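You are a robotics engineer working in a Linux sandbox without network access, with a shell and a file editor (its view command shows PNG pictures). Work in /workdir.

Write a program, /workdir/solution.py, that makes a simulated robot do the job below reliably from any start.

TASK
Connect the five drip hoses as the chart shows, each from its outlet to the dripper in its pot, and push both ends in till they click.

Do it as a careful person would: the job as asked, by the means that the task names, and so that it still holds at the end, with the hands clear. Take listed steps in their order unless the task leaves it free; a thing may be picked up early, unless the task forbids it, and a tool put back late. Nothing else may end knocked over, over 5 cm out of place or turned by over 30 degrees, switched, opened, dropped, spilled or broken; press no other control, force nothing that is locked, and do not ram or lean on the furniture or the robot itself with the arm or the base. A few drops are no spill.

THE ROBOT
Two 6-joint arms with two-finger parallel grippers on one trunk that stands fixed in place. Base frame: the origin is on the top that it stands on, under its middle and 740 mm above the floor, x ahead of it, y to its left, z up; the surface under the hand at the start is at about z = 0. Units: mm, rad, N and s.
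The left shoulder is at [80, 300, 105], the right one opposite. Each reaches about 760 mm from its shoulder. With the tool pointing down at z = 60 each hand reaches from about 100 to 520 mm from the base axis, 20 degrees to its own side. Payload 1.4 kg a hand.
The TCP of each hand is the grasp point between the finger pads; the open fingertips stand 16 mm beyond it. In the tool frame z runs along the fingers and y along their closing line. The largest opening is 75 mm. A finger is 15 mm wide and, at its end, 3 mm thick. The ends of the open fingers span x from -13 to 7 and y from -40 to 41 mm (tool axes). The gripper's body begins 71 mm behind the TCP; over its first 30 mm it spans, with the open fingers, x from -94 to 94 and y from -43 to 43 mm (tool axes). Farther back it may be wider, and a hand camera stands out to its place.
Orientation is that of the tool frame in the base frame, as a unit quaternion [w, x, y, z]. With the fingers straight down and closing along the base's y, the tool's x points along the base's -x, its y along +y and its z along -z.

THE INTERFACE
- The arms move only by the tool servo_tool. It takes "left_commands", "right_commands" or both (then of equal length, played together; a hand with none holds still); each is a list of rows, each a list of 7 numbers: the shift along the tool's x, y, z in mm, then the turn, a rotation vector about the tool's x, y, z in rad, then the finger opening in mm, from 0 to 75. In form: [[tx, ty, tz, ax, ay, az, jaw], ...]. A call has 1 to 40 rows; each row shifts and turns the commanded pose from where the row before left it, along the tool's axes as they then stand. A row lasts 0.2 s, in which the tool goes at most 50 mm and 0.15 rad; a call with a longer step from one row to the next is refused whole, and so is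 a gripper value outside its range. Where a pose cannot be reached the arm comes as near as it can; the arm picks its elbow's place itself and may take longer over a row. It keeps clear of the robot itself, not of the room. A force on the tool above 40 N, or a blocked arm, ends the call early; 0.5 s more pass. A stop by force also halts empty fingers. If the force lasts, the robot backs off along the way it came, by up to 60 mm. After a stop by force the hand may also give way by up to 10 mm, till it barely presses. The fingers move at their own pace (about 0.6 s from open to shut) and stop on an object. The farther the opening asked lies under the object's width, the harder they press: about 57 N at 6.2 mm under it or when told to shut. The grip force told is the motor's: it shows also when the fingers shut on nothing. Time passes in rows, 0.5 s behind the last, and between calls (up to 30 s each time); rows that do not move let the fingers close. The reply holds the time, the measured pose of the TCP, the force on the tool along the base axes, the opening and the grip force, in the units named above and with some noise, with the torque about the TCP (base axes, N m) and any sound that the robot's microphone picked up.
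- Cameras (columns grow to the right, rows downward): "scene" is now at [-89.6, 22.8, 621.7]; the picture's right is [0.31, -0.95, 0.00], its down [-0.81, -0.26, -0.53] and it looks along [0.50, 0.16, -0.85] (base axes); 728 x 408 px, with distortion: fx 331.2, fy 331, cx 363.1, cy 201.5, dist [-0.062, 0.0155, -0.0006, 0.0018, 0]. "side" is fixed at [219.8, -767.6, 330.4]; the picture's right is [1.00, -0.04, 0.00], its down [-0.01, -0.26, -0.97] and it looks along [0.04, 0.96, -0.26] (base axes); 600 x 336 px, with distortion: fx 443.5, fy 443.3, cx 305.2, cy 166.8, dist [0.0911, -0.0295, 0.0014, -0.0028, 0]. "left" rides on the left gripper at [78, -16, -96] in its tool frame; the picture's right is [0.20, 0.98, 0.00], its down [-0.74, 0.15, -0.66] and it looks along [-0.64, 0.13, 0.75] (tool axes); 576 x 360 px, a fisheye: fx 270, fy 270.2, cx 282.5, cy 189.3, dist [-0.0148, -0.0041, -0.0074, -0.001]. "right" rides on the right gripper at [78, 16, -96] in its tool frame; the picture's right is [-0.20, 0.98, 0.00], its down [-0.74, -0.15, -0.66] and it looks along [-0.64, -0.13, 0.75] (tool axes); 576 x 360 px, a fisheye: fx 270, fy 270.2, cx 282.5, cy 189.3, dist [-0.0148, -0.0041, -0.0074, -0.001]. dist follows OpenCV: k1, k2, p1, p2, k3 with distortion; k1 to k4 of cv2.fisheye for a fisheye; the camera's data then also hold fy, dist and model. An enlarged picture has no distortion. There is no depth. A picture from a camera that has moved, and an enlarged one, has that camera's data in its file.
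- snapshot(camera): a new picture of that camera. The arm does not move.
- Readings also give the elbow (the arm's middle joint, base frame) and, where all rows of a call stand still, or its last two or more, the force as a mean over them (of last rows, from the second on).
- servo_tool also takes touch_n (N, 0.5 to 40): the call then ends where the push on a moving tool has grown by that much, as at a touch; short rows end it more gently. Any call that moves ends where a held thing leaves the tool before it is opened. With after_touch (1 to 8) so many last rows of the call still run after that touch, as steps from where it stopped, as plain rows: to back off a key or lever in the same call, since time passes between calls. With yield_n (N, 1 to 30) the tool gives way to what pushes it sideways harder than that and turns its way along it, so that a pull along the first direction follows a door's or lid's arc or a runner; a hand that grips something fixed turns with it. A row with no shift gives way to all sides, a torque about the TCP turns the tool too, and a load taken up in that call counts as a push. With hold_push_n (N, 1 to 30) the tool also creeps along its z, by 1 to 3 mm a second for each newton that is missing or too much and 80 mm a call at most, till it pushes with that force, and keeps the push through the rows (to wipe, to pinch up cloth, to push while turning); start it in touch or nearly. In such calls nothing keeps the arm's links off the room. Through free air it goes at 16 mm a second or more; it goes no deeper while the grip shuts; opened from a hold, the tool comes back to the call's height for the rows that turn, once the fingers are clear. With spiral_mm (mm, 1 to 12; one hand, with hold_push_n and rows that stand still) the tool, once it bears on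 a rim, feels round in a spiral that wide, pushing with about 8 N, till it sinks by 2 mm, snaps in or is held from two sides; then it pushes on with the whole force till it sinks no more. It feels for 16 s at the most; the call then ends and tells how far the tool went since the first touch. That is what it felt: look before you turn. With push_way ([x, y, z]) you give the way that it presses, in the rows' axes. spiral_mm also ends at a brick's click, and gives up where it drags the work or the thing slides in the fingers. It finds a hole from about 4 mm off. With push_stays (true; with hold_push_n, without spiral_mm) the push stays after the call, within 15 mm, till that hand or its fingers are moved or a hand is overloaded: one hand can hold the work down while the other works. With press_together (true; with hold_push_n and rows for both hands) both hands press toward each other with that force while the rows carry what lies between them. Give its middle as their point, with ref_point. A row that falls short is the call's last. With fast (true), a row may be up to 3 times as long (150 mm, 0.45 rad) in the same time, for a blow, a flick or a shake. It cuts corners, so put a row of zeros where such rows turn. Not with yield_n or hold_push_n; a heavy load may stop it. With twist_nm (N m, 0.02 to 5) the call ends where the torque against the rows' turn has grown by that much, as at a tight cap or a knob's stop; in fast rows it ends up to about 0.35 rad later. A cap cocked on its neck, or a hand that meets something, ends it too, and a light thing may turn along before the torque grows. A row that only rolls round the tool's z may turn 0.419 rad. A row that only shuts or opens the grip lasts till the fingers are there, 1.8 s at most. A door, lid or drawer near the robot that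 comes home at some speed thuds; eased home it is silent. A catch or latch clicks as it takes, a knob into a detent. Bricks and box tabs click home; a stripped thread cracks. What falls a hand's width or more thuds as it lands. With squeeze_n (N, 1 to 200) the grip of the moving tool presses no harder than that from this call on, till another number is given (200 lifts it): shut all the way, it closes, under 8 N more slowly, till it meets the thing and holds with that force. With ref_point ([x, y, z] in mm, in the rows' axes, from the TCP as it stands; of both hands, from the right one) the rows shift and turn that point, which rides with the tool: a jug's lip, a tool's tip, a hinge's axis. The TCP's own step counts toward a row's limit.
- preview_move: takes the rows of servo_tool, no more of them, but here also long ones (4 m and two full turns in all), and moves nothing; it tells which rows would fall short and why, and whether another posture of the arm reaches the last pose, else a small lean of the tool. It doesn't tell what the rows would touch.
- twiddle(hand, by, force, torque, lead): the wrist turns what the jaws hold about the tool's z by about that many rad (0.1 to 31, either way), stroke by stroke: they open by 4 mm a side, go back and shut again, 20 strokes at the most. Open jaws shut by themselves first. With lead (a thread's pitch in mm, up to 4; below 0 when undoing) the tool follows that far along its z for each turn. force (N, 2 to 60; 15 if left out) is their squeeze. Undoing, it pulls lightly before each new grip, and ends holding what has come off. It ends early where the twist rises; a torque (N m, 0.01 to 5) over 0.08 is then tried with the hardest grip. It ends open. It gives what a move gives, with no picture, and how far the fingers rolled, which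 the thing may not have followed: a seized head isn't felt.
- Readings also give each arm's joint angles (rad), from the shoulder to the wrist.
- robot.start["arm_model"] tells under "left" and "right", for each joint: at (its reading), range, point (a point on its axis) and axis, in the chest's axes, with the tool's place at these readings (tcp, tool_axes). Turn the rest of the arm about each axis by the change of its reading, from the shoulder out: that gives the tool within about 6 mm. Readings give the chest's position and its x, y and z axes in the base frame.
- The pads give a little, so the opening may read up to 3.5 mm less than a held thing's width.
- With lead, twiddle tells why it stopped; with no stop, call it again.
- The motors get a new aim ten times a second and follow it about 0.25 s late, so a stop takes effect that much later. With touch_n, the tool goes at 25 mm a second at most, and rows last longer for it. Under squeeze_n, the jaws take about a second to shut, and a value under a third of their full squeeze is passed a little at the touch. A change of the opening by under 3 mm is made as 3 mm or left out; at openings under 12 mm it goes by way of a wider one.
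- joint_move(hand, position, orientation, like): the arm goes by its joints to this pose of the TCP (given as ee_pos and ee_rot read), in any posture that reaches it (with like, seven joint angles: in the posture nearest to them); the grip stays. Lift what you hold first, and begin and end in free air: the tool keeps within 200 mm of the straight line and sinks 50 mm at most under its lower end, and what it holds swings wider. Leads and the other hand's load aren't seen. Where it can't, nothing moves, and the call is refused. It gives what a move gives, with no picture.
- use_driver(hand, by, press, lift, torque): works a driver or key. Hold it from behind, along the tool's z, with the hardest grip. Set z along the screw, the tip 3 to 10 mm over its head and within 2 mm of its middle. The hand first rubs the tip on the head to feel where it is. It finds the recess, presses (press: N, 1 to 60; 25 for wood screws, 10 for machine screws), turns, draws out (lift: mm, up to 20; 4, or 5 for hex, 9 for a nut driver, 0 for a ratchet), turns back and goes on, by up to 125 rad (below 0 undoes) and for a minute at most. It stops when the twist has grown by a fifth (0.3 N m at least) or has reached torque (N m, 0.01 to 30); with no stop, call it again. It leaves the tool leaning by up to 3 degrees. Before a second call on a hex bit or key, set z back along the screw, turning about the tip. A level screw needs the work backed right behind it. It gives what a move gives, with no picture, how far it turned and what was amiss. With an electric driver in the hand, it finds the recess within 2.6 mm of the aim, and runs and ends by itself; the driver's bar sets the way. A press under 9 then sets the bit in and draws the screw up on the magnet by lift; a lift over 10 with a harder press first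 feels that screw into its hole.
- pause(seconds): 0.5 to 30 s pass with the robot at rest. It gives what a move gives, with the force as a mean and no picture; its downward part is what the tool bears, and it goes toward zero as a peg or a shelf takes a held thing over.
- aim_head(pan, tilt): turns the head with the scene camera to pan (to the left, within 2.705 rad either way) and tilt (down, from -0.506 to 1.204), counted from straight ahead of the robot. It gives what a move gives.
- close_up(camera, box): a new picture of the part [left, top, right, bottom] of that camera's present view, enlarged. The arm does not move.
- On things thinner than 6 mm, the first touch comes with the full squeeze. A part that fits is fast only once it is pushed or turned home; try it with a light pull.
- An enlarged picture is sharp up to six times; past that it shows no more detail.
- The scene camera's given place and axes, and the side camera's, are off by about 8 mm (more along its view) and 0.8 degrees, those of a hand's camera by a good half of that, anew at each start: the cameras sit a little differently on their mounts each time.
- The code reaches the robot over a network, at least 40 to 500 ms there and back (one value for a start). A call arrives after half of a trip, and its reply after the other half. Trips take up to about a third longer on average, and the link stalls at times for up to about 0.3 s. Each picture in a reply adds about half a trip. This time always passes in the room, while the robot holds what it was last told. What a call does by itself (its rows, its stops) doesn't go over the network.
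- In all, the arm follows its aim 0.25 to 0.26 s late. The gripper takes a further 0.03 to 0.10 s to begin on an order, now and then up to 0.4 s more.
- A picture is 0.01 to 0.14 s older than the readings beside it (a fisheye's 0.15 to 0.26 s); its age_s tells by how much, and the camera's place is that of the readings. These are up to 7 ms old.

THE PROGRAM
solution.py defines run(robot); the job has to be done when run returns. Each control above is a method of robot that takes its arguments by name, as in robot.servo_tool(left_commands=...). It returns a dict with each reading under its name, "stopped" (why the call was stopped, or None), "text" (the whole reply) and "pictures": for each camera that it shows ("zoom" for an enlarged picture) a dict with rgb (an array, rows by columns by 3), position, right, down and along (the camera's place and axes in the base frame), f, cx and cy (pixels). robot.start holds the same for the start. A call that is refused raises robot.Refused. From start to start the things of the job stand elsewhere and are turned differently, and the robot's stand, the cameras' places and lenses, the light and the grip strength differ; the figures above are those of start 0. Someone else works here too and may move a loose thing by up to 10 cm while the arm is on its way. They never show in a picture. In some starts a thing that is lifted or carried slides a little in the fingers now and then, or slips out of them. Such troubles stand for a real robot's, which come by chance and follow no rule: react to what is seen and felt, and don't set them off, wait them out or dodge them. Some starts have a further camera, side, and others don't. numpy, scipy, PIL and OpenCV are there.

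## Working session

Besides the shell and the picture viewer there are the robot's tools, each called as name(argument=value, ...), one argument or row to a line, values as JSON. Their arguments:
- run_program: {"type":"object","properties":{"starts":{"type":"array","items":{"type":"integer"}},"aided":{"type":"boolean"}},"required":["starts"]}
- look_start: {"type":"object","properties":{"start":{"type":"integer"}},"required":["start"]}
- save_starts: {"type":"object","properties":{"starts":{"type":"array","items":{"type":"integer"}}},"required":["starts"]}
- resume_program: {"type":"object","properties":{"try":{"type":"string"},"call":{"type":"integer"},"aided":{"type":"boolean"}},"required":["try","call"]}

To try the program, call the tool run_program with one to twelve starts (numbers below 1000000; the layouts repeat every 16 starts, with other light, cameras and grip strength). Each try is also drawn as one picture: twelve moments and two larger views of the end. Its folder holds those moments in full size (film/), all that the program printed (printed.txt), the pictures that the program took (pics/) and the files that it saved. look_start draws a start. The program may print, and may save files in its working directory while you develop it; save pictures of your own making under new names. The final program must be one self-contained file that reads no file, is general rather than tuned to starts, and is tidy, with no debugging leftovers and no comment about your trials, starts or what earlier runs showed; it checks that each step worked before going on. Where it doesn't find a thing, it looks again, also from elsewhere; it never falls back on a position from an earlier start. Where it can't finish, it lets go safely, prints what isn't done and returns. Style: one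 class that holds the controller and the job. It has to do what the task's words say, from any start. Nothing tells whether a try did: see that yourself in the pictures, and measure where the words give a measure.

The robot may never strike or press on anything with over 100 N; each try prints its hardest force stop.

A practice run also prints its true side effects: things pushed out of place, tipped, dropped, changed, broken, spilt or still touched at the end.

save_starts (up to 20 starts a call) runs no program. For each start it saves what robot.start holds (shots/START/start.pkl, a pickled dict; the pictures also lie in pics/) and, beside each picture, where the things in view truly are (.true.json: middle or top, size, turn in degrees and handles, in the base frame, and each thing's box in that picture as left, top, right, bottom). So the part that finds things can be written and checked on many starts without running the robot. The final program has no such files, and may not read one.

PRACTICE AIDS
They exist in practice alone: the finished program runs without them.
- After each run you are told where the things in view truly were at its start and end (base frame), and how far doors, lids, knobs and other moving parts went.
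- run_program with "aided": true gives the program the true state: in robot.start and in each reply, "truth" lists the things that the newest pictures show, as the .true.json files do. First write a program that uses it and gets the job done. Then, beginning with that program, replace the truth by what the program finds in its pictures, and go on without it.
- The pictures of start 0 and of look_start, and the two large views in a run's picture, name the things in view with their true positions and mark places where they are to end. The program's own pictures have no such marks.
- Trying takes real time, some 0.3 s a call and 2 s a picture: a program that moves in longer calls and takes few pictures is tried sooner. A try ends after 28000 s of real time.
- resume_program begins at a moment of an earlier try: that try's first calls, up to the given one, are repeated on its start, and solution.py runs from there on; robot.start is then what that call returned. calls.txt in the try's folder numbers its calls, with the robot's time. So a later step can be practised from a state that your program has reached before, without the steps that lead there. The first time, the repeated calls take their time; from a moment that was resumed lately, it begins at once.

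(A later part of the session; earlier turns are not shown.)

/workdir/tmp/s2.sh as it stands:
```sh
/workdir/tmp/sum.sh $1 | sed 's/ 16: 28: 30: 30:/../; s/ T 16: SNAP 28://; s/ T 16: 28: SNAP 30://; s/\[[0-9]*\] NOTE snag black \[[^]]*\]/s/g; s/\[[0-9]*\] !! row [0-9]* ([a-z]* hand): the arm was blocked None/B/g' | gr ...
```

```bash
cd /workdir && cat src/3_hoses.py
```

```text
# Bounds on how a colour differs from the table's: in log red over blue, log green, log brightness.
TINTS = {"green": ((-0.3, 0.55), (0.2, 9), (-9, 0.2)),
         "black": ((0.02, 0.45), (-0.2, 0.16), (-9, -0.38)),
         "white": ((0.1, 0.5), (-0.15, 0.15), (0.15, 9)),
         "brown": ((0.45, 9), (-0.3, 0.09), (-9, 0.1)),
         "grey": ((0.09, 0.42), (-0.15, 0.15), (-0.36, 0.17)),
         "brass": ((0.55, 9), (0.1, 9), (-9, 9))}
# A connector along its pin, from its middle: the hose's start, the body's two ends, the pin's tip.
TAIL, BODY_BACK, BODY_FRONT, PIN_TIP = -19.5, -13.5, 8.5, 19.5
BODY_RADIUS, PIN_RADIUS, HOSE_WIDTH, HOSE_LENGTH = 6.0, 3.0, 5.0, 416.0
SURE = 0.74                               # the score from which a connector or piece is beyond doubt


def tint_maps(view, grid, bodies=()):
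    """For each hose colour and for brass, how surely each point of a 1 mm grid has it.

    What lies behind the convex `bodies`, each given by its corners, is left out.
    """
    rgb = view.rgb.copy()
    for corners in bodies:
        if ((corners - view.place) @ view.axes[:, 2]).min() > 20:
            cv2.fillConvexPoly(rgb, cv2.convexHull(np.int32(project(view, corners))), (0, 0, 0))
    rgb = sample(rgb, project(view, grid))
    tints = np.log(rgb + 6) @ np.float32([[1, -0.5, 1 / 3], [0, 1, 1 / 3], [-1, -0.5, 1 / 3]])
    seen = cv2.erode((rgb.min(-1) > 0).astype(np.uint8), disc(3)) > 0
    if seen.sum() < 100:
        return {name: np.zeros(seen.shape, np.float32) for name in TINTS}
    table = np.median(tints[seen & (tints[..., 0] <= np.percentile(tints[seen, 0], 40))], 0)
    for _ in range(3):
        bare = np.float32(seen & (abs(tints - table) < (0.07, 0.06, 0.35)).all(-1))
        table = (blur(tints * bare[..., None], 14) + 0.01 * table) / (blur(bare, 14) + 0.01)[..., None]
    tints = blur(tints - table, 0.6)
    maps = {}
    for name, bounds in TINTS.items():
        low, high = np.transpose(bounds)
        inside = (np.minimum(tints - low, high - tints) / (0.08, 0.08, 0.14)).min(-1)
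        maps[name] = np.float32(seen * np.clip(inside + 0.5, 0, 1))
    return maps


def laid_on(image, x, y, azimuth, along, across):
    """An image of a 1 mm grid at points along and across each of several poses, a row for each."""
    x, y, azimuth = (np.reshape(value, (-1, 1)) for value in (x, y, azimuth))
    along, across = np.ravel(along), np.ravel(across)
    rows = x + along * np.cos(azimuth) - across * np.sin(azimuth)
    columns = y + along * np.sin(azimuth) + across * np.cos(azimuth)
    return sample(image, np.dstack([columns, rows]))


def end_stencil():
    """Points along and across a lying connector, and weights for its colour and for brass there."""
    along, across = np.meshgrid(np.arange(-30, 24, 1.5), np.arange(-11, 11.1, 1.375))
    off = abs(across)

    def share(first, last, inner, outer):
        mask = (along > first) & (along < last) & (off >= inner) & (off < outer)
        return mask / mask.sum()

    own = (0.35 * share(BODY_BACK, BODY_FRONT, 0, 3.5) + 0.35 * share(BODY_BACK, BODY_FRONT, 3.5, 6)
           + 0.1 * share(-30, BODY_BACK, 0, 2.5) - 0.5 * share(-22, BODY_FRONT, 7.5, 12)
           - 0.3 * share(BODY_FRONT + 1, 24, 0, 8) - 0.1 * share(-30, TAIL, 4, 8))
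    brass = 0.4 * share(BODY_FRONT, PIN_TIP - 2, 0, 3) - 0.4 * share(BODY_FRONT, 24, 5, 9)
    used = (own != 0) | (brass != 0)
    return along[used], across[used], own[used], brass[used]


def find_ends(maps, grid, colour):
    """The lying connectors of that colour, the surest first: middle, the pin's azimuth, score."""
    along, across, *weights = end_stencil()

    def best(poses):
        poses = np.array(list(itertools.product(*poses)))
        body, pin = (laid_on(maps[name], *poses.T, along, across) @ weight
                     for name, weight in zip((colour, "brass"), weights))
        scores = body + pin - 2 * np.maximum(0.12 - pin, 0)
        return (*poses[scores.argmax()], scores.max())

    thick = blur(maps[colour], 3.5) - 0.7 * blur(maps[colour], 9)
    near_brass = cv2.dilate(blur(maps["brass"], 2.5), disc(49)) > 0.1
    spots = np.argwhere((thick >= cv2.dilate(thick, disc(9))) & (thick > 0.22) & near_brass)
    ends = []
    for x, y in sorted(spots, key=lambda spot: -thick[tuple(spot)])[:40]:
        azimuth, span = 0.0, np.pi
        for reach, count in ((7.5, 7), (2.0, 5), (0.6, 5)):
            steps = np.linspace(-reach, reach, count)
            x, y, azimuth, score = best((x + steps, y + steps, azimuth + np.linspace(-span, span, 25)))
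            span = max(span / 12, 0.08)
        ends.append(Bag(middle=grid[0, 0] + (x, y, 0), azimuth=azimuth, score=score, colour=colour,
                        width=2 * BODY_RADIUS, run=HOSE_LENGTH))
    return distinct([end for end in ends if end.score > 0.6])


def distinct(ends):
    """The surest first, without those that are the same connector again."""
    kept = []
    for end in sorted(ends, key=lambda end: -end.score):
        if all(length(end.middle - other.middle) > 14 for other in kept):
            kept.append(end)
    return kept


def find_pieces(maps, grid, colour):
    """Straight pieces of that hose, about a centimetre apart: middle and azimuth."""
    alone = maps[colour] - 0.5 * np.max([maps[name] for name in maps if name != colour], 0)
    fine = blur(maps[colour], 1.2)
    spots = np.argwhere((fine > 0.5) & (blur(maps[colour], 5) < 0.62 * fine))
    spots = spots[np.unique(spots // 10, axis=0, return_index=True)[1]]
    core = np.meshgrid(np.arange(-14, 15, 2), (-0.6, 0.6))
    flanks = np.meshgrid(np.arange(-14, 15, 2), (-6, -4, 4, 6))
    asides, azimuths = np.meshgrid(np.arange(-4, 4.1, 0.67), np.arange(36) * np.pi / 36)
    pieces = []
    for spot in spots:
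        x, y = spot[0] - asides * np.sin(azimuths), spot[1] + asides * np.cos(azimuths)
        scores = (laid_on(alone, x, y, azimuths, *core).mean(1)
                  - laid_on(maps[colour], x, y, azimuths, *flanks).mean(1))
        i = scores.argmax()
        if scores[i] > 0.5:
            pieces.append(Bag(middle=grid[0, 0] + (x.flat[i], y.flat[i], 0), azimuth=azimuths.flat[i],
                              score=scores[i], colour=colour, width=HOSE_WIDTH, run=0.0))
    return pieces


def traced(pieces, start):
    """The pieces in their order along the hose from `start`, turned that way, each with its `run`."""
    chain, place, run = [], start, 0.0
    while pieces:
        piece = min(pieces, key=lambda piece: length(piece.middle - place))
        way = piece.middle - place
        if chain and length(way) > 80:
            break
        place, run = piece.middle, run + length(way)
        piece.azimuth, piece.run = piece.azimuth + np.pi * (level(piece.azimuth) @ way < 0), run
        pieces = [other for other in pieces if length(other.middle - place) > 12]
        chain.append(piece)
    return chain


def covered(maps, grid, ends):
    """For how many mm other hoses lie over the one with these ends, followed from the first."""
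    own = maps[ends[0].colour]
    other = np.max([image for image in maps.values() if image is not own], 0)
    toll = (1 + 8 * blur(np.clip(1 - own + other, 0, 1), 1.0) + 20 * (1 - np.maximum(own, other))).ravel()
    width = own.shape[1]
    strides = {1: 1.0, width: 1.0, width - 1: 1.41, width + 1: 1.41}
    graph = diags([(toll[:-i] + toll[i:]) * size / 2 for i, size in strides.items()], list(strides))
    first, *path = (length(grid - end.middle).argmin() for end in ends)
    totals, before = dijkstra(graph, False, first, True, limit=4000)
    reach = np.minimum(length(grid - ends[0].middle).ravel(), HOSE_LENGTH - 20)
    path = path or [np.argmax(7 * reach - totals)]
    while before[path[-1]] >= 0:
        path.append(before[path[-1]])
    return int(((other - own).ravel()[path] > 0.5).sum())


def clutter(maps, grid, thing, behind, halo=("black", "grey")):
    """How many mm² of other things lie where the fingers come down beside a connector or piece.

    Its own colour, and the tints of a `halo` of blur and shadow, count only farther out.
    """
    edge = thing.width / 2
    along, across = np.meshgrid(np.arange(-behind, 9), np.r_[-8:0, 1:9])
    pose = (*(thing.middle - grid[0, 0])[:2], thing.azimuth, along, across + np.sign(across) * (edge + 1.5))
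    found = [laid_on(image, *pose) * (abs(across.ravel()) > 3 * (name in (thing.colour, *halo)))
             for name, image in maps.items()]
    return float((np.max(found, 0) > 0.6).sum())
```

run_program(
  starts=[321,322,334,338,337,341],
)

```text
start 321: the program ran to its end; ended at 1183 s after 643 calls; force stops 0; side effects: none; picture: runs/062_start321/film.png
truly, at the start (base frame, mm): green drip hose middle [296.0, -71.0, 3.0]; green hose connector middle [284.0, 155.0, 6.0], turned -178.0 degrees; green hose connector middle [307.0, -297.0, 6.0], turned -178.0 degrees; black drip hose middle [379.0, -10.0, 6.0]; black hose connector middle [405.0, 208.0, 6.0], turned 175.0 degrees; black hose connector middle [369.0, -221.0, 7.0], turned -39.0 degrees; white drip hose middle [263.0, 47.0, 3.0]; white hose connector middle [232.0, 271.0, 6.0], turned -173.0 degrees; white hose connector middle [283.0, -179.0, 6.0], turned 178.0 degrees; brown drip hose middle [343.0, -79.0, 3.0]; brown hose connector middle [323.0, 146.0, 6.0], turned -178.0 degrees; brown hose connector middle [363.0, -305.0, 6.0], turned 176.0 degrees; grey drip hose middle [199.0, -7.0, 3.0]; grey hose connector middle [140.0, 211.0, 6.0], turned -165.0 degrees; grey hose connector middle [258.0, -226.0, 6.0], turned -165.0 degrees; red orchid pot middle [489.0, 232.0, 74.0], turned -72.0 degrees
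truly, at the end (base frame, mm): green drip hose middle [531.0, 44.0, 155.0]; green hose connector middle [431.0, 86.0, 53.0], turned -10.0 degrees; green hose connector middle [498.0, -21.0, 107.0], turned -169.0 degrees; black drip hose middle [517.0, 116.0, 148.0]; black hose connector middle [429.0, 36.0, 53.0], turned -56.0 degrees; black hose connector middle [470.0, 226.0, 107.0], turned 169.0 degrees; white drip hose middle [501.0, -130.0, 155.0]; white hose connector middle [427.0, -14.0, 53.0], turned -11.0 degrees; white hose connector middle [486.0, -279.0, 107.0], turned -171.0 degrees; brown drip hose middle [530.0, 32.0, 122.0]; brown hose connector middle [502.0, 99.0, 107.0], turned -10.0 degrees; brown hose connector middle [425.0, -64.0, 53.0], turned -170.0 degrees; grey drip hose middle [523.0, -82.0, 128.0]; grey hose connector middle [423.0, -113.0, 53.0], turned -10.0 degrees; grey hose connector middle [496.0, -149.0, 107.0], turned -170.0 degrees
The black hose: there is no room to take it.

start 322: the program ran to its end; ended at 1409 s after 758 calls; force stops 0; side effects: none; picture: runs/062_start322/film.png
truly, at the start (base frame, mm): green drip hose middle [273.0, -61.0, 3.0]; green hose connector middle [276.0, 165.0, 6.0], turned -173.0 degrees; green hose connector middle [289.0, -287.0, 6.0], turned -174.0 degrees; black drip hose middle [292.0, 36.0, 3.0]; black hose connector middle [256.0, 257.0, 6.0], turned -177.0 degrees; black hose connector middle [328.0, -186.0, 6.0], turned -172.0 degrees; white drip hose middle [229.0, -59.0, 3.0]; white hose connector middle [200.0, 164.0, 6.0], turned -174.0 degrees; white hose connector middle [248.0, -283.0, 6.0], turned -172.0 degrees; brown drip hose middle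 [232.0, 95.0, 4.0]; brown hose connector middle [252.0, 320.0, 6.0], turned 174.0 degrees; brown hose connector middle [201.0, -128.0, 6.0], turned 177.0 degrees; grey drip hose middle [120.0, 84.0, 3.0]; grey hose connector middle [183.0, 301.0, 6.0], turned 163.0 degrees; grey hose connector middle [57.0, -134.0, 6.0], turned 163.0 degrees; red orchid pot middle [387.0, 339.0, 74.0], turned -90.0 degrees
truly, at the end (base frame, mm): green drip hose middle [311.0, 85.0, 97.0]; green hose connector middle [256.0, 71.0, 19.0], turned -15.0 degrees; green hose connector middle [316.0, 182.0, 53.0], turned -114.0 degrees; black drip hose middle [332.0, 178.0, 112.0]; black hose connector middle [367.0, 338.0, 107.0], turned -146.0 degrees; black hose connector middle [306.0, 133.0, 53.0], turned -126.0 degrees; white drip hose middle [348.0, -9.0, 111.0]; white hose connector middle [297.0, 84.0, 53.0], turned -10.0 degrees; white hose connector middle [398.0, -178.0, 107.0], turned 100.0 degrees; brown drip hose middle [347.0, 114.0, 75.0]; brown hose connector middle [407.0, 208.0, 107.0], turned -55.0 degrees; brown hose connector middle [287.0, 34.0, 53.0], turned 169.0 degrees; grey drip hose middle [314.0, -2.0, 111.0]; grey hose connector middle [278.0, -15.0, 53.0], turned -38.0 degrees; grey hose connector middle [383.0, -56.0, 107.0], turned -35.0 degrees; red orchid pot middle [387.0, 339.0, 74.0], turned -90.0 degrees
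Parking: the left arm stopped: out of reach.
Not done: the green hose is not clicked into the blue pot.

start 334: the program ran to its end; ended at 759 s after 483 calls; force stops 0; side effects: none; picture: runs/062_start334/film.png
truly, at the start (base frame, mm): green drip hose middle [244.0, 72.0, 5.0]; green hose connector middle [231.0, 294.0, 6.0], turned -173.0 degrees; green hose connector middle [270.0, -149.0, 6.0], turned -175.0 degrees; black drip hose middle [371.0, -48.0, 3.0]; black hose connector middle [334.0, 176.0, 6.0], turned -171.0 degrees; black hose connector middle [409.0, -271.0, 6.0], turned -171.0 degrees; white drip hose middle [253.0, -54.0, 3.0]; white hose connector middle [258.0, 171.0, 6.0], turned -175.0 degrees; white hose connector middle [249.0, -279.0, 6.0], turned -178.0 degrees; brown drip hose middle [310.0, 78.0, 3.0]; brown hose connector middle [288.0, 303.0, 6.0], turned -175.0 degrees; brown hose connector middle [331.0, -148.0, 6.0], turned -175.0 degrees; grey drip hose middle [225.0, 16.0, 3.0]; grey hose connector middle [221.0, 243.0, 6.0], turned -179.0 degrees; grey hose connector middle [230.0, -210.0, 6.0], turned -179.0 degrees; red orchid pot middle [453.0, 278.0, 74.0], turned -101.0 degrees
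truly, at the end (base frame, mm): green drip hose middle [534.0, 93.0, 130.0]; green hose connector middle [429.0, 125.0, 53.0], turned -10.0 degrees; green hose connector middle [492.0, 21.0, 107.0], turned -169.0 degrees; black drip hose middle [437.0, 135.0, 84.0]; black hose connector middle [434.0, 281.0, 108.0], turned 170.0 degrees; black hose connector middle [429.0, 74.0, 54.0], turned -170.0 degrees; white drip hose middle [503.0, -118.0, 145.0]; white hose connector middle [429.0, 24.0, 53.0], turned -11.0 degrees; white hose connector middle [499.0, -236.0, 107.0], turned -170.0 degrees; brown drip hose middle [521.0, 75.0, 144.0]; brown hose connector middle [489.0, 139.0, 107.0], turned -11.0 degrees; brown hose connector middle [429.0, -26.0, 54.0], turned -169.0 degrees; grey drip hose middle [505.0, -26.0, 152.0]; grey hose connector middle [508.0, -96.0, 108.0], turned 10.0 degrees; grey hose connector middle [429.0, -76.0, 53.0], turned -169.0 degrees; red orchid pot middle [453.0, 278.0, 74.0], turned -101.0 degrees

start 338: the program ran to its end; ended at 1164 s after 777 calls; force stops 1, the hardest at 40 N; side effects: none; picture: runs/062_start338/film.png
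truly, at the start (base frame, mm): green drip hose middle [273.0, -61.0, 3.0]; green hose connector middle [276.0, 165.0, 6.0], turned -173.0 degrees; green hose connector middle [289.0, -287.0, 6.0], turned -174.0 degrees; black drip hose middle [292.0, 36.0, 3.0]; black hose connector middle [256.0, 257.0, 6.0], turned -177.0 degrees; black hose connector middle [328.0, -186.0, 6.0], turned -172.0 degrees; white drip hose middle [229.0, -59.0, 3.0]; white hose connector middle [200.0, 164.0, 6.0], turned -174.0 degrees; white hose connector middle [248.0, -283.0, 6.0], turned -172.0 degrees; brown drip hose middle [232.0, 95.0, 4.0]; brown hose connector middle [252.0, 320.0, 6.0], turned 174.0 degrees; brown hose connector middle [201.0, -128.0, 6.0], turned 177.0 degrees; grey drip hose middle [120.0, 84.0, 3.0]; grey hose connector middle [183.0, 301.0, 6.0], turned 163.0 degrees; grey hose connector middle [57.0, -134.0, 6.0], turned 163.0 degrees; red orchid pot middle [388.0, 339.0, 74.0], turned -90.0 degrees
truly, at the end (base frame, mm): green drip hose middle [425.0, 149.0, 151.0]; green hose connector middle [332.0, 156.0, 53.0], turned 0.0 degrees; green hose connector middle [393.0, 73.0, 108.0], turned 169.0 degrees; black drip hose middle [411.0, 212.0, 143.0]; black hose connector middle [368.0, 338.0, 107.0], turned -10.0 degrees; black hose connector middle [329.0, 106.0, 53.0], turned -171.0 degrees; white drip hose middle [384.0, -77.0, 64.0]; white hose connector middle [326.0, 55.0, 53.0], turned -10.0 degrees; white hose connector middle [397.0, -178.0, 107.0], turned -171.0 degrees; brown drip hose middle [424.0, 129.0, 107.0]; brown hose connector middle [322.0, 6.0, 53.0], turned -8.0 degrees; brown hose connector middle [407.0, 207.0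, 107.0], turned 169.0 degrees; grey drip hose middle [400.0, -2.0, 81.0]; grey hose connector middle [319.0, -44.0, 53.0], turned -9.0 degrees; grey hose connector middle [383.0, -56.0, 107.0], turned -170.0 degrees; red orchid pot middle [388.0, 339.0, 74.0], turned -90.0 degrees
The black hose: it was not taken cleanly.
Backing away: the right arm stopped: stopped in row 1 (right hand): the held thing left the tool; the commanded pose is now the measured one.

start 337: the program ran to its end; ended at 911 s after 621 calls; force stops 0; side effects: none; picture: runs/062_start337/film.png
truly, at the start (base frame, mm): green drip hose middle [296.0, -71.0, 3.0]; green hose connector middle [284.0, 155.0, 6.0], turned -178.0 degrees; green hose connector middle [307.0, -297.0, 6.0], turned -178.0 degrees; black drip hose middle [379.0, -10.0, 6.0]; black hose connector middle [405.0, 208.0, 6.0], turned 175.0 degrees; black hose connector middle [369.0, -221.0, 7.0], turned -39.0 degrees; white drip hose middle [263.0, 47.0, 3.0]; white hose connector middle [232.0, 271.0, 6.0], turned -173.0 degrees; white hose connector middle [283.0, -179.0, 6.0], turned 178.0 degrees; brown drip hose middle [343.0, -79.0, 3.0]; brown hose connector middle [323.0, 146.0, 6.0], turned -178.0 degrees; brown hose connector middle [363.0, -305.0, 6.0], turned 176.0 degrees; grey drip hose middle [199.0, -7.0, 3.0]; grey hose connector middle [140.0, 211.0, 6.0], turned -165.0 degrees; grey hose connector middle [258.0, -226.0, 6.0], turned -165.0 degrees; red orchid pot middle [489.0, 232.0, 74.0], turned -72.0 degrees
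truly, at the end (base frame, mm): green drip hose middle [531.0, 32.0, 145.0]; green hose connector middle [425.0, 75.0, 53.0], turned -11.0 degrees; green hose connector middle [493.0, -27.0, 107.0], turned -169.0 degrees; black drip hose middle [461.0, 103.0, 77.0]; black hose connector middle [469.0, 226.0, 107.0], turned -101.0 degrees; black hose connector middle [425.0, 25.0, 53.0], turned 100.0 degrees; white drip hose middle [497.0, -168.0, 111.0]; white hose connector middle [425.0, -25.0, 53.0], turned -11.0 degrees; white hose connector middle [487.0, -278.0, 107.0], turned -170.0 degrees; brown drip hose middle [538.0, 14.0, 101.0]; brown hose connector middle [425.0, -75.0, 54.0], turned -9.0 degrees; brown hose connector middle [503.0, 98.0, 107.0], turned -159.0 degrees; grey drip hose middle [527.0, -135.0, 154.0]; grey hose connector middle [497.0, -151.0, 107.0], turned 10.0 degrees; grey hose connector middle [425.0, -125.0, 53.0], turned -170.0 degrees

start 341: the program ran to its end; ended at 1391 s after 852 calls; force stops 0; side effects: none; picture: runs/062_start341/film.png
truly, at the start (base frame, mm): green drip hose middle [331.0, -76.0, 3.0]; green hose connector middle [293.0, 147.0, 6.0], turned -89.0 degrees; green hose connector middle [369.0, -299.0, 6.0], turned -169.0 degrees; black drip hose middle [343.0, 46.0, 3.0]; black hose connector middle [352.0, 272.0, 6.0], turned 179.0 degrees; black hose connector middle [333.0, -180.0, 6.0], turned -168.0 degrees; white drip hose middle [172.0, -40.0, 3.0]; white hose connector middle [146.0, 185.0, 6.0], turned -174.0 degrees; white hose connector middle [198.0, -265.0, 6.0], turned -174.0 degrees; brown drip hose middle [290.0, 28.0, 3.0]; brown hose connector middle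 [319.0, 253.0, 6.0], turned 172.0 degrees; brown hose connector middle [261.0, -196.0, 6.0], turned 172.0 degrees; grey drip hose middle [246.0, -145.0, 3.0]; grey hose connector middle [225.0, 80.0, 6.0], turned -175.0 degrees; grey hose connector middle [267.0, -371.0, 6.0], turned -176.0 degrees; purple orchid pot middle [459.0, -275.0, 74.0], turned -100.0 degrees
truly, at the end (base frame, mm): green drip hose middle [445.0, 68.0, 77.0]; green hose connector middle [496.0, -25.0, 107.0], turned -11.0 degrees; green hose connector middle [434.0, 60.0, 53.0], turned -169.0 degrees; black drip hose middle [428.0, 107.0, 81.0]; black hose connector middle [452.0, 221.0, 107.0], turned 80.0 degrees; black hose connector middle [434.0, 10.0, 53.0], turned 80.0 degrees; white drip hose middle [498.0, -167.0, 141.0]; white hose connector middle [434.0, -40.0, 53.0], turned -10.0 degrees; white hose connector middle [439.0, -272.0, 107.0], turned -170.0 degrees; brown drip hose middle [456.0, 27.0, 111.0]; brown hose connector middle [433.0, -90.0, 53.0], turned -11.0 degrees; brown hose connector middle [502.0, 89.0, 107.0], turned 126.0 degrees; grey drip hose middle [435.0, -89.0, 68.0]; grey hose connector middle [497.0, -151.0, 107.0], turned 11.0 degrees; grey hose connector middle [433.0, -140.0, 53.0], turned -169.0 degrees; purple orchid pot middle [459.0, -276.0, 74.0], turned -102.0 degrees
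```

```bash
cd /workdir && tmp/s2.sh 062
```

```text
## 062_start321
s
[62] brown R o4 [ 352 -302] 10 | w-3.3 s
[101] brown L yellow [315 132] -10 | w-3.5 s
[142] black R MOVE [336 -52] 5 [235 -35] -22 | [159] FAIL The black hose there is no room to take it s
[171] black R MOVE [347 -70] 5 [265 -50] -21 |
[218] grey L MOVE [148 149] 5 [205 39] 112 | [227] !! row 2 (left hand): the held thing left the tool None
[279] grey R orange [ 251 -252] 10 | w-2.7 T.. 32: SNAP 33:
[323] black R MOVE [ 341 -124] 5 [ 175 -155] 0 |
[385] black R MOVE [ 213 -178] 12 [170 -95] -152 |
[444] green L o1 [276 156] -10 | w-3. T.. 32: 33: 34: SNAP 35:
[485] green R MOVE [ 310 -238] 12 [ 215 -125] -134 |
[509] green R blue [ 214 -127] 10 | w-3.6 T.. 32: B 33: B 34: B 35: B 35: B 35: [544] !! row 14 (right hand): the arm was blocked snap 35: [548] NOTE stray [ 0.2 0.1 -0.2 0.1 0.2 0. ] 20.0603037946563
[553] white L o3 [225 281] -10 | w-3.7 T.. SNAP 32:
end 642 1176 ring 0.17
## 062_start322
s
[62] green L MOVE [266 93] 5 [130 -5] 46 | s
[86] brown R o4 [ 197 -128] -10 | w-4.2 T.. 32: 33: 34: 35: 35: 35: 35: 35: 35: 35: SNAP 42: s
[137] brown L MOVE [251 289] 12 [230 339] 77 | s
[161] brown L yellow [215 318] -10 | w-4. T 16: 28: 30: SNAP 30: s
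[204] white L o3 [196 165] -10 | w-4.7 s
[243] white R purple [ 226 -203] 10 | w-4.2 s
[283] black R MOVE [ 266 -101] 5 [ 220 -185] 77 |
[334] grey L MOVE [ 72 -70] 5 [205 -35] -150 | [343] !! row 2 (left hand): the held thing left the tool None
[358] grey L o5 [179 296] -40 | w-3.2 T.. 32: SNAP 33:
[404] grey R MOVE [144 -83] 12 [ 185 -275] -109 |
[505] black L MOVE [239 111] 12 [110 -50] -160 | [524] !! short left hand out of reach, approached as far as the arm can: row 6 (row 6: the arm would meet the other  [524] NOTE resync [0. 0. 0. 0. 0. 0.] 0.0 [525] FAIL Parking the left arm stopped: out of reach [525] NOTE resync [ 0. 0. -0. 0. -0. 0.] 8.634319997963145
[573] green R MOVE [ 301 -158] 12 [ 200 -125] -69 |
[615] green R MOVE [ 197 -130] 12 [ 170 -155] -78 |
[638] green R MOVE [ 166 -152] 12 [ 215 -170] -62 |
[661] green R MOVE [ 205 -169] 12 [ 245 -125] -38 |
end 756 1405 ring 
## 062_start334
[179] grey R orange [229 230] 10 | w-2.7 T 16: 28: 30: SNAP 30:
[217] brown R o4 [ 324 -148] 10 | w-2.6 T 16: 28: 30: SNAP 30:
[259] brown L yellow [287 283] -10 | w-4.6 T.. SNAP 32:
[299] white L o3 [253 171] -10 | w-2.8 T 16: 28: 30: SNAP 30:
[404] black L MOVE [348 145] 12 [155 144] 165 |
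[427] black L red [156 153] -10 | w-4. T.. 32: 33: 34: SNAP 35: 
end 482 757 ring 0.32
## 062_start337
s
[62] brown L o4 [311 147] -10 | w-3.3 s
[99] brown R yellow [ 350 -302] 20 | w-4.4 s
[135] black R MOVE [ 371 -191] 5 [ 280 -230] 35 | B B B [171] NOTE stray [ 0. 0. -0. -0. -0.1 0. ] 21.871955151619506 [187] NOTE stray [-0.5 -0.1 0.1 0. -0.5 -0.2] 22.77789948034428
[192] black R MOVE [ 278 -279] 12 [ 335 -260] -73 |
[252] black L MOVE [382 141] 12 [290 279] 93 |
[278] black L red [283 280] -10 | w-3. T.. SNAP 32:
[316] white R MOVE [ 271 -130] 5 [130 -95] -30 |
[377] green R MOVE [ 275 -239] 12 [ 275 -185] -95 |
[514] grey L MOVE [145 147] 5 [250 69] 132 |
[537] grey R o5 [ 248 -233] 10 | w-3.3 T.. SNAP 32:
end 620 909 ring 0.22
## 062_start338
s
[60] green L MOVE [266 103] 5 [250 -20] 83 | s
[85] black R MOVE [ 315 -125] 5 [ 235 -185] 57 | [116] !! row 2 (right hand): the held thing left the tool None [117] !! row 1 (right hand): the held thing left the tool None [119] !! row 2 (right hand): the held thing left the tool None [119] FAIL The black hose it was not taken cleanly [120] !! row 1 (right hand): the held thing left the tool None [120] FAIL Backing away the right arm stopped: stopped in row 1 (right hand): the held thing left the tool s
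[133] black R MOVE [ 315 -142] 5 [ 235 -215] 63 |
[178] grey L MOVE [103 39] 5 [220 114] -126 | [186] !! row 4 (left hand): the held thing left the tool None
[201] green R MOVE [ 290 -290] 12 [ 245 -365] -92 |
[223] grey R MOVE [115 -29] 12 [ 155 -155] -93 |
[246] grey L o5 [184 293] -10 | w-3.4 T.. SNAP 32:
[329] green L MOVE [262 48] 12 [155 99] 100 |
[351] black R MOVE [258 192] 12 [155 174] 97 |
[373] black R o2 [ 209 -254] 10 | w-2.1 w-2.5 T.. 32: SNAP 33:
[415] black L red [150 175] -10 | w-2.1 w-2.4 T.. 32: SNAP 33:
[456] green L o1 [149 101] 0 | w-3.3 T.. 32: SNAP 33:
[498] green R MOVE [ 267 -152] 12 [140 -50] -155 |
[599] brown R MOVE [ 197 -107] 12 [110 -80] -157 |
[624] brown L yellow [111 -83] -10 | w-3.4 T.. SNAP 32:
[667] white L o3 [185 165] -10 | w-3.8 T.. 32: [700] !! row 4 (left hand): the force on the tool passed its limit at 40 N (the readings are from after the stop) sn 33:
[708] white R MOVE [ 241 -264] 12 [ 170 -185] -99 |
[731] white R purple [ 164 -187] 10 | w-4.5 T.. 32: SNAP 33: 
end 776 1162 ring 0.20
## 062_start341
[100] white R purple [ 199 -266] 10 | w-3.6 T.. 32: SNAP 33:
[182] grey L MOVE [230 64] 12 [200 39] 143 |
[247] green L MOVE [346 29] 5 [160 39] 20 |
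[271] brown R MOVE [ 349 -129] 5 [265 9] -76 |
[295] black R MOVE [171 -46] 5 [250 69] -108 |
[354] green L MOVE [289 152] 12 [245 264] 110 |
[419] black L MOVE [370 147] 12 [365 309] 72 |
[481] black L MOVE [353 291] 12 [245 219] 133 |
[540] brown L MOVE [342 185] 12 [275 369] 94 |
[563] brown L MOVE [269 309] 12 [200 324] 118 |
[613] brown L MOVE [350 232] 5 [220 129] 8 |
[667] brown L MOVE [379 128] 5 [265 219] -22 |
[693] brown L MOVE [181 254] 12 [200 369] 123 |
[717] brown L o4 [191 362] -10 | w-4. T.. [749] !! row 8 (left hand): the arm was blocked snap 32: [753] NOTE stray [ 0.1 0.1 -0.1 0. 0.1 0. ] 12.477292054134049
[759] brown L MOVE [350 127] 12 [215 84] 142 |
[784] brown L MOVE [221 85] 12 [215 39] 150 |
end 851 1387 ring 0.34
```

```bash
cd /workdir && grep -v "push \|pin \|socket\|tilt" runs/062_start322/log.txt | cut -c1-220 | sed -n 1,400p | awk -F'[][]' '$2>=280' | head -190
```

```text
[54 114] adjust 8.9s head [-0.5 -2.8 30.6] [-1.  -0.5 -0.3] manifold [322.6  80.5   0. ]
[54 114] left [ 9.6 -1.4 -5.6] [ 0.3  0.8 -0.4  2.3  0.8 -2.4] [ 0.   0.7  1.9  4.6 -1.6  0. ] [-1.6  0.7 -9.5] [ 0.2  0.3 -0.1]
[54 114] right [-10.7   0.6  -3. ] [ 0.8  0.  -0.5 -2.1  1.6 -0.8] [ 0.   2.3  1.5  4.2 10.9  0. ] [-0.1  1.4  0.2] [-0.1  0.  -0. ]
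[60 124] digits [-0.1 -0.   0. ]
[62 124] NOTE snag black [309.  -70.5   6. ]
[62 124] green -2000 [(271, 164, 89, 1.09, 43), (283, -285, -82, 1.04, 0)]
[62 124] black -1000 [(322, -185, -81, 0.97, 0), (251, 255, 90, 0.93, 76)]
[62 124] white 18 [(196, 163, 92, 1.01, 0), (244, -282, -84, 0.94, 0)]
[62 124] brown 0 [(196, -127, -96, 1.06, 0), (248, 318, 81, 0.99, 0)]
[62 124] grey 0 [(54, -134, -105, 1.01, 0), (181, 301, 72, 0.92, 0)]
[62 124] == green left MOVE [266.6  93.3   6. ] 5.0 [130.   -5.5   6. ] 46
[64 137] seen [3.  9.8 0. ] 0.0 1.00 clutter 86.0
[66 139] seen [ 0.3 -0.1  0. ] 0.0 1.00 clutter 85.0
[71 146] down off [-2.6  2.3 -6.8] w 15.4 F [-1.6, -0.2, 0.1]
[72 148] shut 10.2 off [-2.1  2.1 -6.8] w 3.4 F [0.0, -0.2, 0.6]
[84 170] digits [-30.4  10.7   0. ]
[86 170] NOTE snag black [234.6   9.7   6. ]
[86 170] green 0 [(174, 41, 32, 1.05, 52), (283, -285, -82, 1.04, 0)]
[86 170] black -1000 [(223, 120, 52, 0.95, 60), (306, -160, -51, 0.89, 0)]
[86 170] white -1946 [(196, 164, 92, 1.03, 0), (244, -282, -84, 0.94, 0)]
[86 170] brown -1984 [(248, 319, 80, 0.99, 0), (197, -128, -95, 0.97, 11)]
[86 170] grey 0 [(54, -134, -105, 1.01, 0), (181, 301, 72, 0.93, 0)]
[86 170] == brown right PLUG outlet 4 [ 197.  -128.2    6. ] -10
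[88 180] seen [ 2.  -2.3  0. ] 0.0 0.93 clutter 5.0
[96 189] down off [-0.6 -0.6 -3. ] w 23.6 F [-0.6, -1.3, 2.1]
[97 192] shut 57.7 off [-0.6 -0.5 -3.1] w 11.0 F [0.3, -0.2, 3.0]
[281 521] digits False
[283 521] NOTE snag black [252.  -50.5   6. ]
[283 521] green 129 [(215, 72, 130, 1.07, 0), (288, -284, -73, 1.01, 0)]
[283 521] black -1000 [(307, -160, -52, 0.82, 82), (251, 112, 93, 0.64, 0)]
[283 521] white 0 []
[283 521] brown 0 []
[283 521] grey 0 [(54, -134, -105, 1.01, 0), (181, 301, 72, 0.92, 0)]
[283 521] == black right MOVE [ 266.1 -101.8    6. ] 5.0 [ 220.  -185.5    6. ] 77
[291 538] hold off [-1.8 -0.   2.5] w 30.0 F [-2.2, 1.9, 3.1]
[293 541] lifting 6 off [-4.4  1.7  2.3] w 18.4 F [-1.9, 4.1, -16.5]
[294 542] lifting 8 off [-5.7  1.9  2.7] w 18.4 F [-1.5, 2.1, -18.3]
[295 543] lifting 10 off [-6.   1.5  3.1] w 18.4 F [-3.4, 4.9, -20.2]
[296 544] lifting 12 off [-5.2  1.   3.7] w 18.4 F [-2.2, 3.2, -21.1]
[297 545] lifting 14 off [-4.3  1.1  5. ] w 18.4 F [0.9, -1.1, -19.3]
[298 546] lifting 16 off [-3.2 -1.1  6.9] w 18.4 F [-2.0, 4.9, -22.2]
[299 547] lifting 18 off [-1.3 -2.3  9.1] w 18.4 F [0.5, -0.1, -21.4]
[300 548] lifting 20 off [ 0.8 -4.5 11.6] w 18.4 F [0.3, 1.0, -22.9]
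[301 549] lifting 22 off [ 3.  -6.  15.6] w 18.4 F [0.5, -1.1, -20.9]
[304 555] seen [11.2  0.6  0. ] -5.0 1.00 clutter 0.0
[306 558] seen [-0. -0.  0.] 0.0 1.00 clutter 0.0
[312 565] down off [-1.5 -1.3 -6.2] w 15.0 F [-1.0, 0.6, 1.9]
[313 567] shut 11.6 off [-1.2 -1.1 -6.4] w 3.0 F [-1.6, -0.5, -0.3]
[319 577] drawn off [ 5.9 -9.9 19.1] w 18.4 F [1.0, -1.1, -19.8]
[321 580] set down off [ 1.  -4.8 -1. ] w 18.4 F [-0.1, -0.3, -1.7]
[332 602] digits [ 1.9 -4.2  0. ]
[334 602] green 11 [(216, 76, 144, 1.09, 0), (288, -284, -76, 1.03, 0)]
[334 602] black 5 [(242, 110, 111, 1.02, 0), (239, -223, -87, 0.99, 0)]
[334 602] white 0 []
[334 602] brown 0 []
[334 602] grey 0 [(54, -134, -105, 1.01, 0), (181, 301, 72, 0.92, 0)]
[334 602] == grey left MOVE [ 72.3 -70.8   6. ] 5.0 [205.  -35.5   6. ] -150
[336 610] seen [ 0.6 -0.2  0. ] 0.0 1.00 clutter 0.0
[342 618] down off [-0.8  0.6 -3.1] w 15.4 F [0.0, 2.8, 4.0]
[343 618] !! servo_tool stopped in row 2 (left hand): the held thing left the tool; the commanded pose is now the measured one None
[344 622] shut 11.5 off [-1.1  0.9 -2.1] w 3.0 F [-0.5, -1.8, 0.9]
[356 644] digits [ 0.6 -4.9  0. ]
[358 644] green 181 [(218, 80, 142, 1.1, 19), (288, -284, -76, 1.04, 0)]
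[358 644] black 77 [(242, 111, 111, 1.02, 0), (239, -223, -87, 1.0, 0)]
[358 644] white 0 []
[358 644] brown 0 []
[358 644] grey 15 [(144, -71, -156, 0.95, 0), (179, 296, 81, 0.94, 0)]
[358 644] == grey left PLUG outlet 5 [179.7 296.9   6. ] -40
[360 654] seen [1. 2. 0.] -0.1 1.03 clutter 0.0
[369 666] down off [-1.5  0.7 -1.3] w 23.9 F [-1.1, -6.7, 8.2]
[370 668] shut 58.4 off [-2.3  4.  -1.5] w 11.6 F [-2.7, -1.7, 5.0]
[383 686] lowered off [ 0.2 -0.1 -1.1] w 11.2 F [0.0, 0.6, -1.5]
[385 694] worked off [-0.2 -0.7 -3.2] w 11.2 F [-1.1, 0.9, -0.3]
[387 698] pivoted off [-0.5  1.3 -1.3] w 26.2 F [-2.0, 2.3, -1.5]
[395 714] !! servo_tool None snap
[402 728] digits False
[404 728] green 15 [(223, 85, 133, 1.1, 0), (288, -284, -76, 1.03, 0)]
[404 728] black 10 [(238, -217, -90, 0.99, 0), (240, 112, 111, 0.98, 0)]
[404 728] white 0 []
[404 728] brown 0 []
[404 728] grey 0 [(144, -83, -141, 0.93, 0)]
[404 728] == grey right MOVE [144.6 -83.9   6. ] 12.0 [ 185.  -275.5    6. ] -109
[406 737] seen [ 0.3 -1.4  0. ] 0.9 1.04 clutter 0.0
[411 743] down off [-2.3 -3.9 -5.8] w 23.9 F [-1.4, -2.5, 3.7]
[412 745] shut 57.9 off [-3.9 -2.7 -6.1] w 11.0 F [-0.9, -1.7, 3.0]
[424 766] digits [ 1.5 -4.   0. ]
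[426 766] green 18 [(223, 84, 132, 1.08, 0), (288, -284, -76, 1.03, 0)]
[426 766] black 12 [(238, -217, -90, 0.99, 0), (240, 112, 110, 0.98, 0)]
[426 766] white 0 []
[426 766] brown 0 []
[426 766] grey 0 [(180, -264, -113, 1.03, 0)]
[427 766] == grey right PLUG the orange pot [ 180.7 -264.8    6. ] 10
[429 775] seen [ 1.8 -2.9  0. ] 2.4 1.05 clutter 0.0
[436 784] down off [-2.3 -2.4 -2.4] w 24.1 F [0.6, 0.9, 4.2]
[437 786] shut 58.3 off [-2.4 -3.3 -2.5] w 11.0 F [0.0, -0.9, 2.7]
[447 801] lowered off [ 0.  -0.3 -1.3] w 11.0 F [-1.3, -1.5, 1.2]
[449 808] worked off [-0.6  0.6 -4.9] w 11.0 F [0.1, -0.8, 0.3]
[451 814] pivoted off [-1.5 -0.5 -0.5] w 26.0 F [-2.9, -3.3, -0.8]
[455 818] !! servo_tool None snap
[461 833] digits [-0.2 -4.6  0. ]
[463 833] green 18 [(223, 85, 133, 1.09, 0), (288, -284, -76, 1.03, 0)]
[463 833] black 7 [(238, -216, -90, 0.99, 0), (240, 112, 110, 0.98, 0)]
[463 833] white 0 []
[463 833] brown 0 []
[463 833] grey 0 []
[463 833] == black right PLUG outlet 2 [ 238.7 -216.2    6. ] 10
[465 842] seen [ 2.7 -3.   0. ] -0.4 1.07 clutter 0.0
[471 849] down off [-1.2 -2.5 -3.1] w 23.9 F [-2.0, -0.5, 2.7]
[472 851] shut 58.1 off [-1.  -3.  -3.2] w 11.0 F [-0.4, 1.6, 2.0]
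[488 872] lowered off [-0.6  0.3 -0.3] w 11.0 F [-0.6, 0.2, 1.6]
[490 879] worked off [-0.6  0.3 -3. ] w 11.0 F [0.8, 0.8, -2.2]
[492 884] pivoted off [-1.9 -1.2  0.9] w 26.0 F [-3.0, -4.9, -1.6]
[497 890] !! servo_tool None snap
[503 905] digits [ 0.7 -4.7  0. ]
[505 905] green 15 [(224, 84, 137, 1.11, 9), (287, -284, -79, 1.01, 0)]
[505 905] black 0 [(239, 111, 109, 0.99, 4)]
[505 905] white 0 []
[505 905] brown 0 []
[505 905] grey 0 []
[505 905] == black left MOVE [239.3 111.5   6. ] 12.0 [110.  -50.5   6. ] -160
[507 913] seen [0.5 2.  0. ] -1.7 0.79 clutter 86.0
[513 921] down off [-2.1  1.5 -6.6] w 15.0 F [-2.9, 0.8, 0.3]
[514 923] shut 58.2 off [-1.9  1.6 -6.5] w 11.0 F [-2.5, 0.3, -0.5]
[524 941] !! short left hand out of reach, approached as far as the arm can: row 6 (row 6: the arm would meet the other arm; short by 21.0 mm and 0.052 rad)
[524 943] NOTE resync [0. 0. 0. 0. 0. 0.] 0.0
[525 946] FAIL Parking the left arm stopped: out of reach
[525 946] NOTE resync [ 0.  0. -0.  0. -0.  0.] 8.634319997963145
[530 954] digits [ 2.1 -3.9  0. ]
[532 954] green 18 [(202, 81, 85, 1.11, 0), (287, -252, -97, 1.11, 0)]
[532 954] black 0 [(144, -16, -136, 0.94, 0)]
[532 954] white 0 []
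[532 954] brown 0 []
[532 954] grey 0 []
[533 954] == black left PLUG the red pot [144.6 -16.1   6. ] -10
[535 964] seen [ 0.2 -1.8  0. ] -0.7 0.84 clutter 0.0
[540 970] down off [-1.2  1.4 -1.4] w 23.9 F [-1.9, 2.6, 4.1]
[541 972] shut 58.3 off [-1.   0.9 -1.2] w 11.2 F [-1.0, 1.6, 2.5]
[556 992] lowered off [-0.9  0.1 -1.9] w 11.0 F [-2.2, -2.5, 2.4]
[558 999] worked off [-0.8 -0.2 -4.3] w 11.0 F [-0.9, -1.1, -1.4]
[560 1005] pivoted off [-7.2  1.5 -4.4] w 26.0 F [-4.8, -0.2, -3.2]
[565 1012] !! servo_tool None snap
[571 1024] digits [ 0.3 -4.2  0. ]
[573 1024] green 0 [(301, -158, -100, 1.12, 0)]
[573 1024] black 0 []
[573 1024] white 0 []
[573 1024] brown 0 []
[573 1024] grey 0 []
[573 1024] == green right MOVE [ 301.4 -158.     6. ] 12.0 [ 200.  -125.5    6. ] -69
[575 1033] seen [ 2.7 -5.1  0. ] 0.3 1.09 clutter 0.0
[581 1041] down off [-1.3 -1.1 -6. ] w 24.1 F [-0.9, -0.1, 0.2]
[582 1043] shut 58.5 off [-1.5 -1.  -6.1] w 11.0 F [-1.1, 0.6, 0.0]
[594 1064] digits [ 0.4 -4.2  0. ]
[596 1064] green 0 [(191, -128, -98, 1.12, 0)]
[596 1064] black 0 []
[596 1064] white 0 []
[596 1064] brown 0 []
[596 1064] grey 0 []
[597 1064] digits [ 0.4 -4.2  0. ]
[615 1115] green 0 [(197, -130, -98, 1.13, 38)]
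[615 1115] black 0 []
[615 1115] white 0 []
[615 1115] brown 0 []
[615 1115] grey 0 []
[615 1115] == green right MOVE [ 197. -130.    6.] 12.0 [ 170.  -155.5    6. ] -78
[617 1124] seen [-3.  -1.2  0. ] 0.0 1.11 clutter 0.0
[623 1132] down off [-1.8 -3.6 -6.8] w 23.8 F [0.0, -1.1, 4.1]
[624 1134] shut 58.0 off [-1.6 -3.9 -6.7] w 11.0 F [-0.9, -0.8, 0.4]
[636 1155] digits [ 0.4 -4.2  0. ]
[638 1155] green 0 [(166, -152, -115, 1.13, 0)]
[638 1155] black 0 []
[638 1155] white 0 []
[638 1155] brown 0 []
[638 1155] grey 0 []
[638 1155] == green right MOVE [ 166.  -152.2    6. ] 12.0 [ 215.  -170.5    6. ] -62
[640 1164] seen [ 1.7 -2.6  0. ] -0.5 1.12 clutter 0.0
[646 1172] down off [-3.4 -4.4 -6.2] w 23.9 F [-1.6, -1.8, 4.4]
[647 1174] shut 57.8 off [-1.5 -5.4 -6.3] w 11.0 F [-1.8, -1.8, 4.2]
[659 1197] digits [ 0.4 -4.2  0. ]
[661 1197] green 0 [(205, -169, -90, 1.09, 0)]
[661 1197] black 0 []
[661 1197] white 0 []
[661 1197] brown 0 []
[661 1197] grey 0 []
[661 1197] == green right MOVE [ 205.4 -169.5    6. ] 12.0 [ 245.  -125.5    6. ] -38
[663 1207] seen [ 2.4 -3.   0. ] 0.0 1.11 clutter 0.0
[669 1215] down off [-3.5 -3.8 -6.2] w 23.9 F [-0.9, -1.0, 4.3]
[670 1217] shut 58.7 off [-2.6 -3.5 -6.5] w 11.2 F [-0.8, -1.0, 3.4]
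[682 1240] digits [ 0.4 -4.2  0. ]
[684 1240] green 0 [(231, -132, -52, 1.02, 0)]
[684 1240] black 0 []
```

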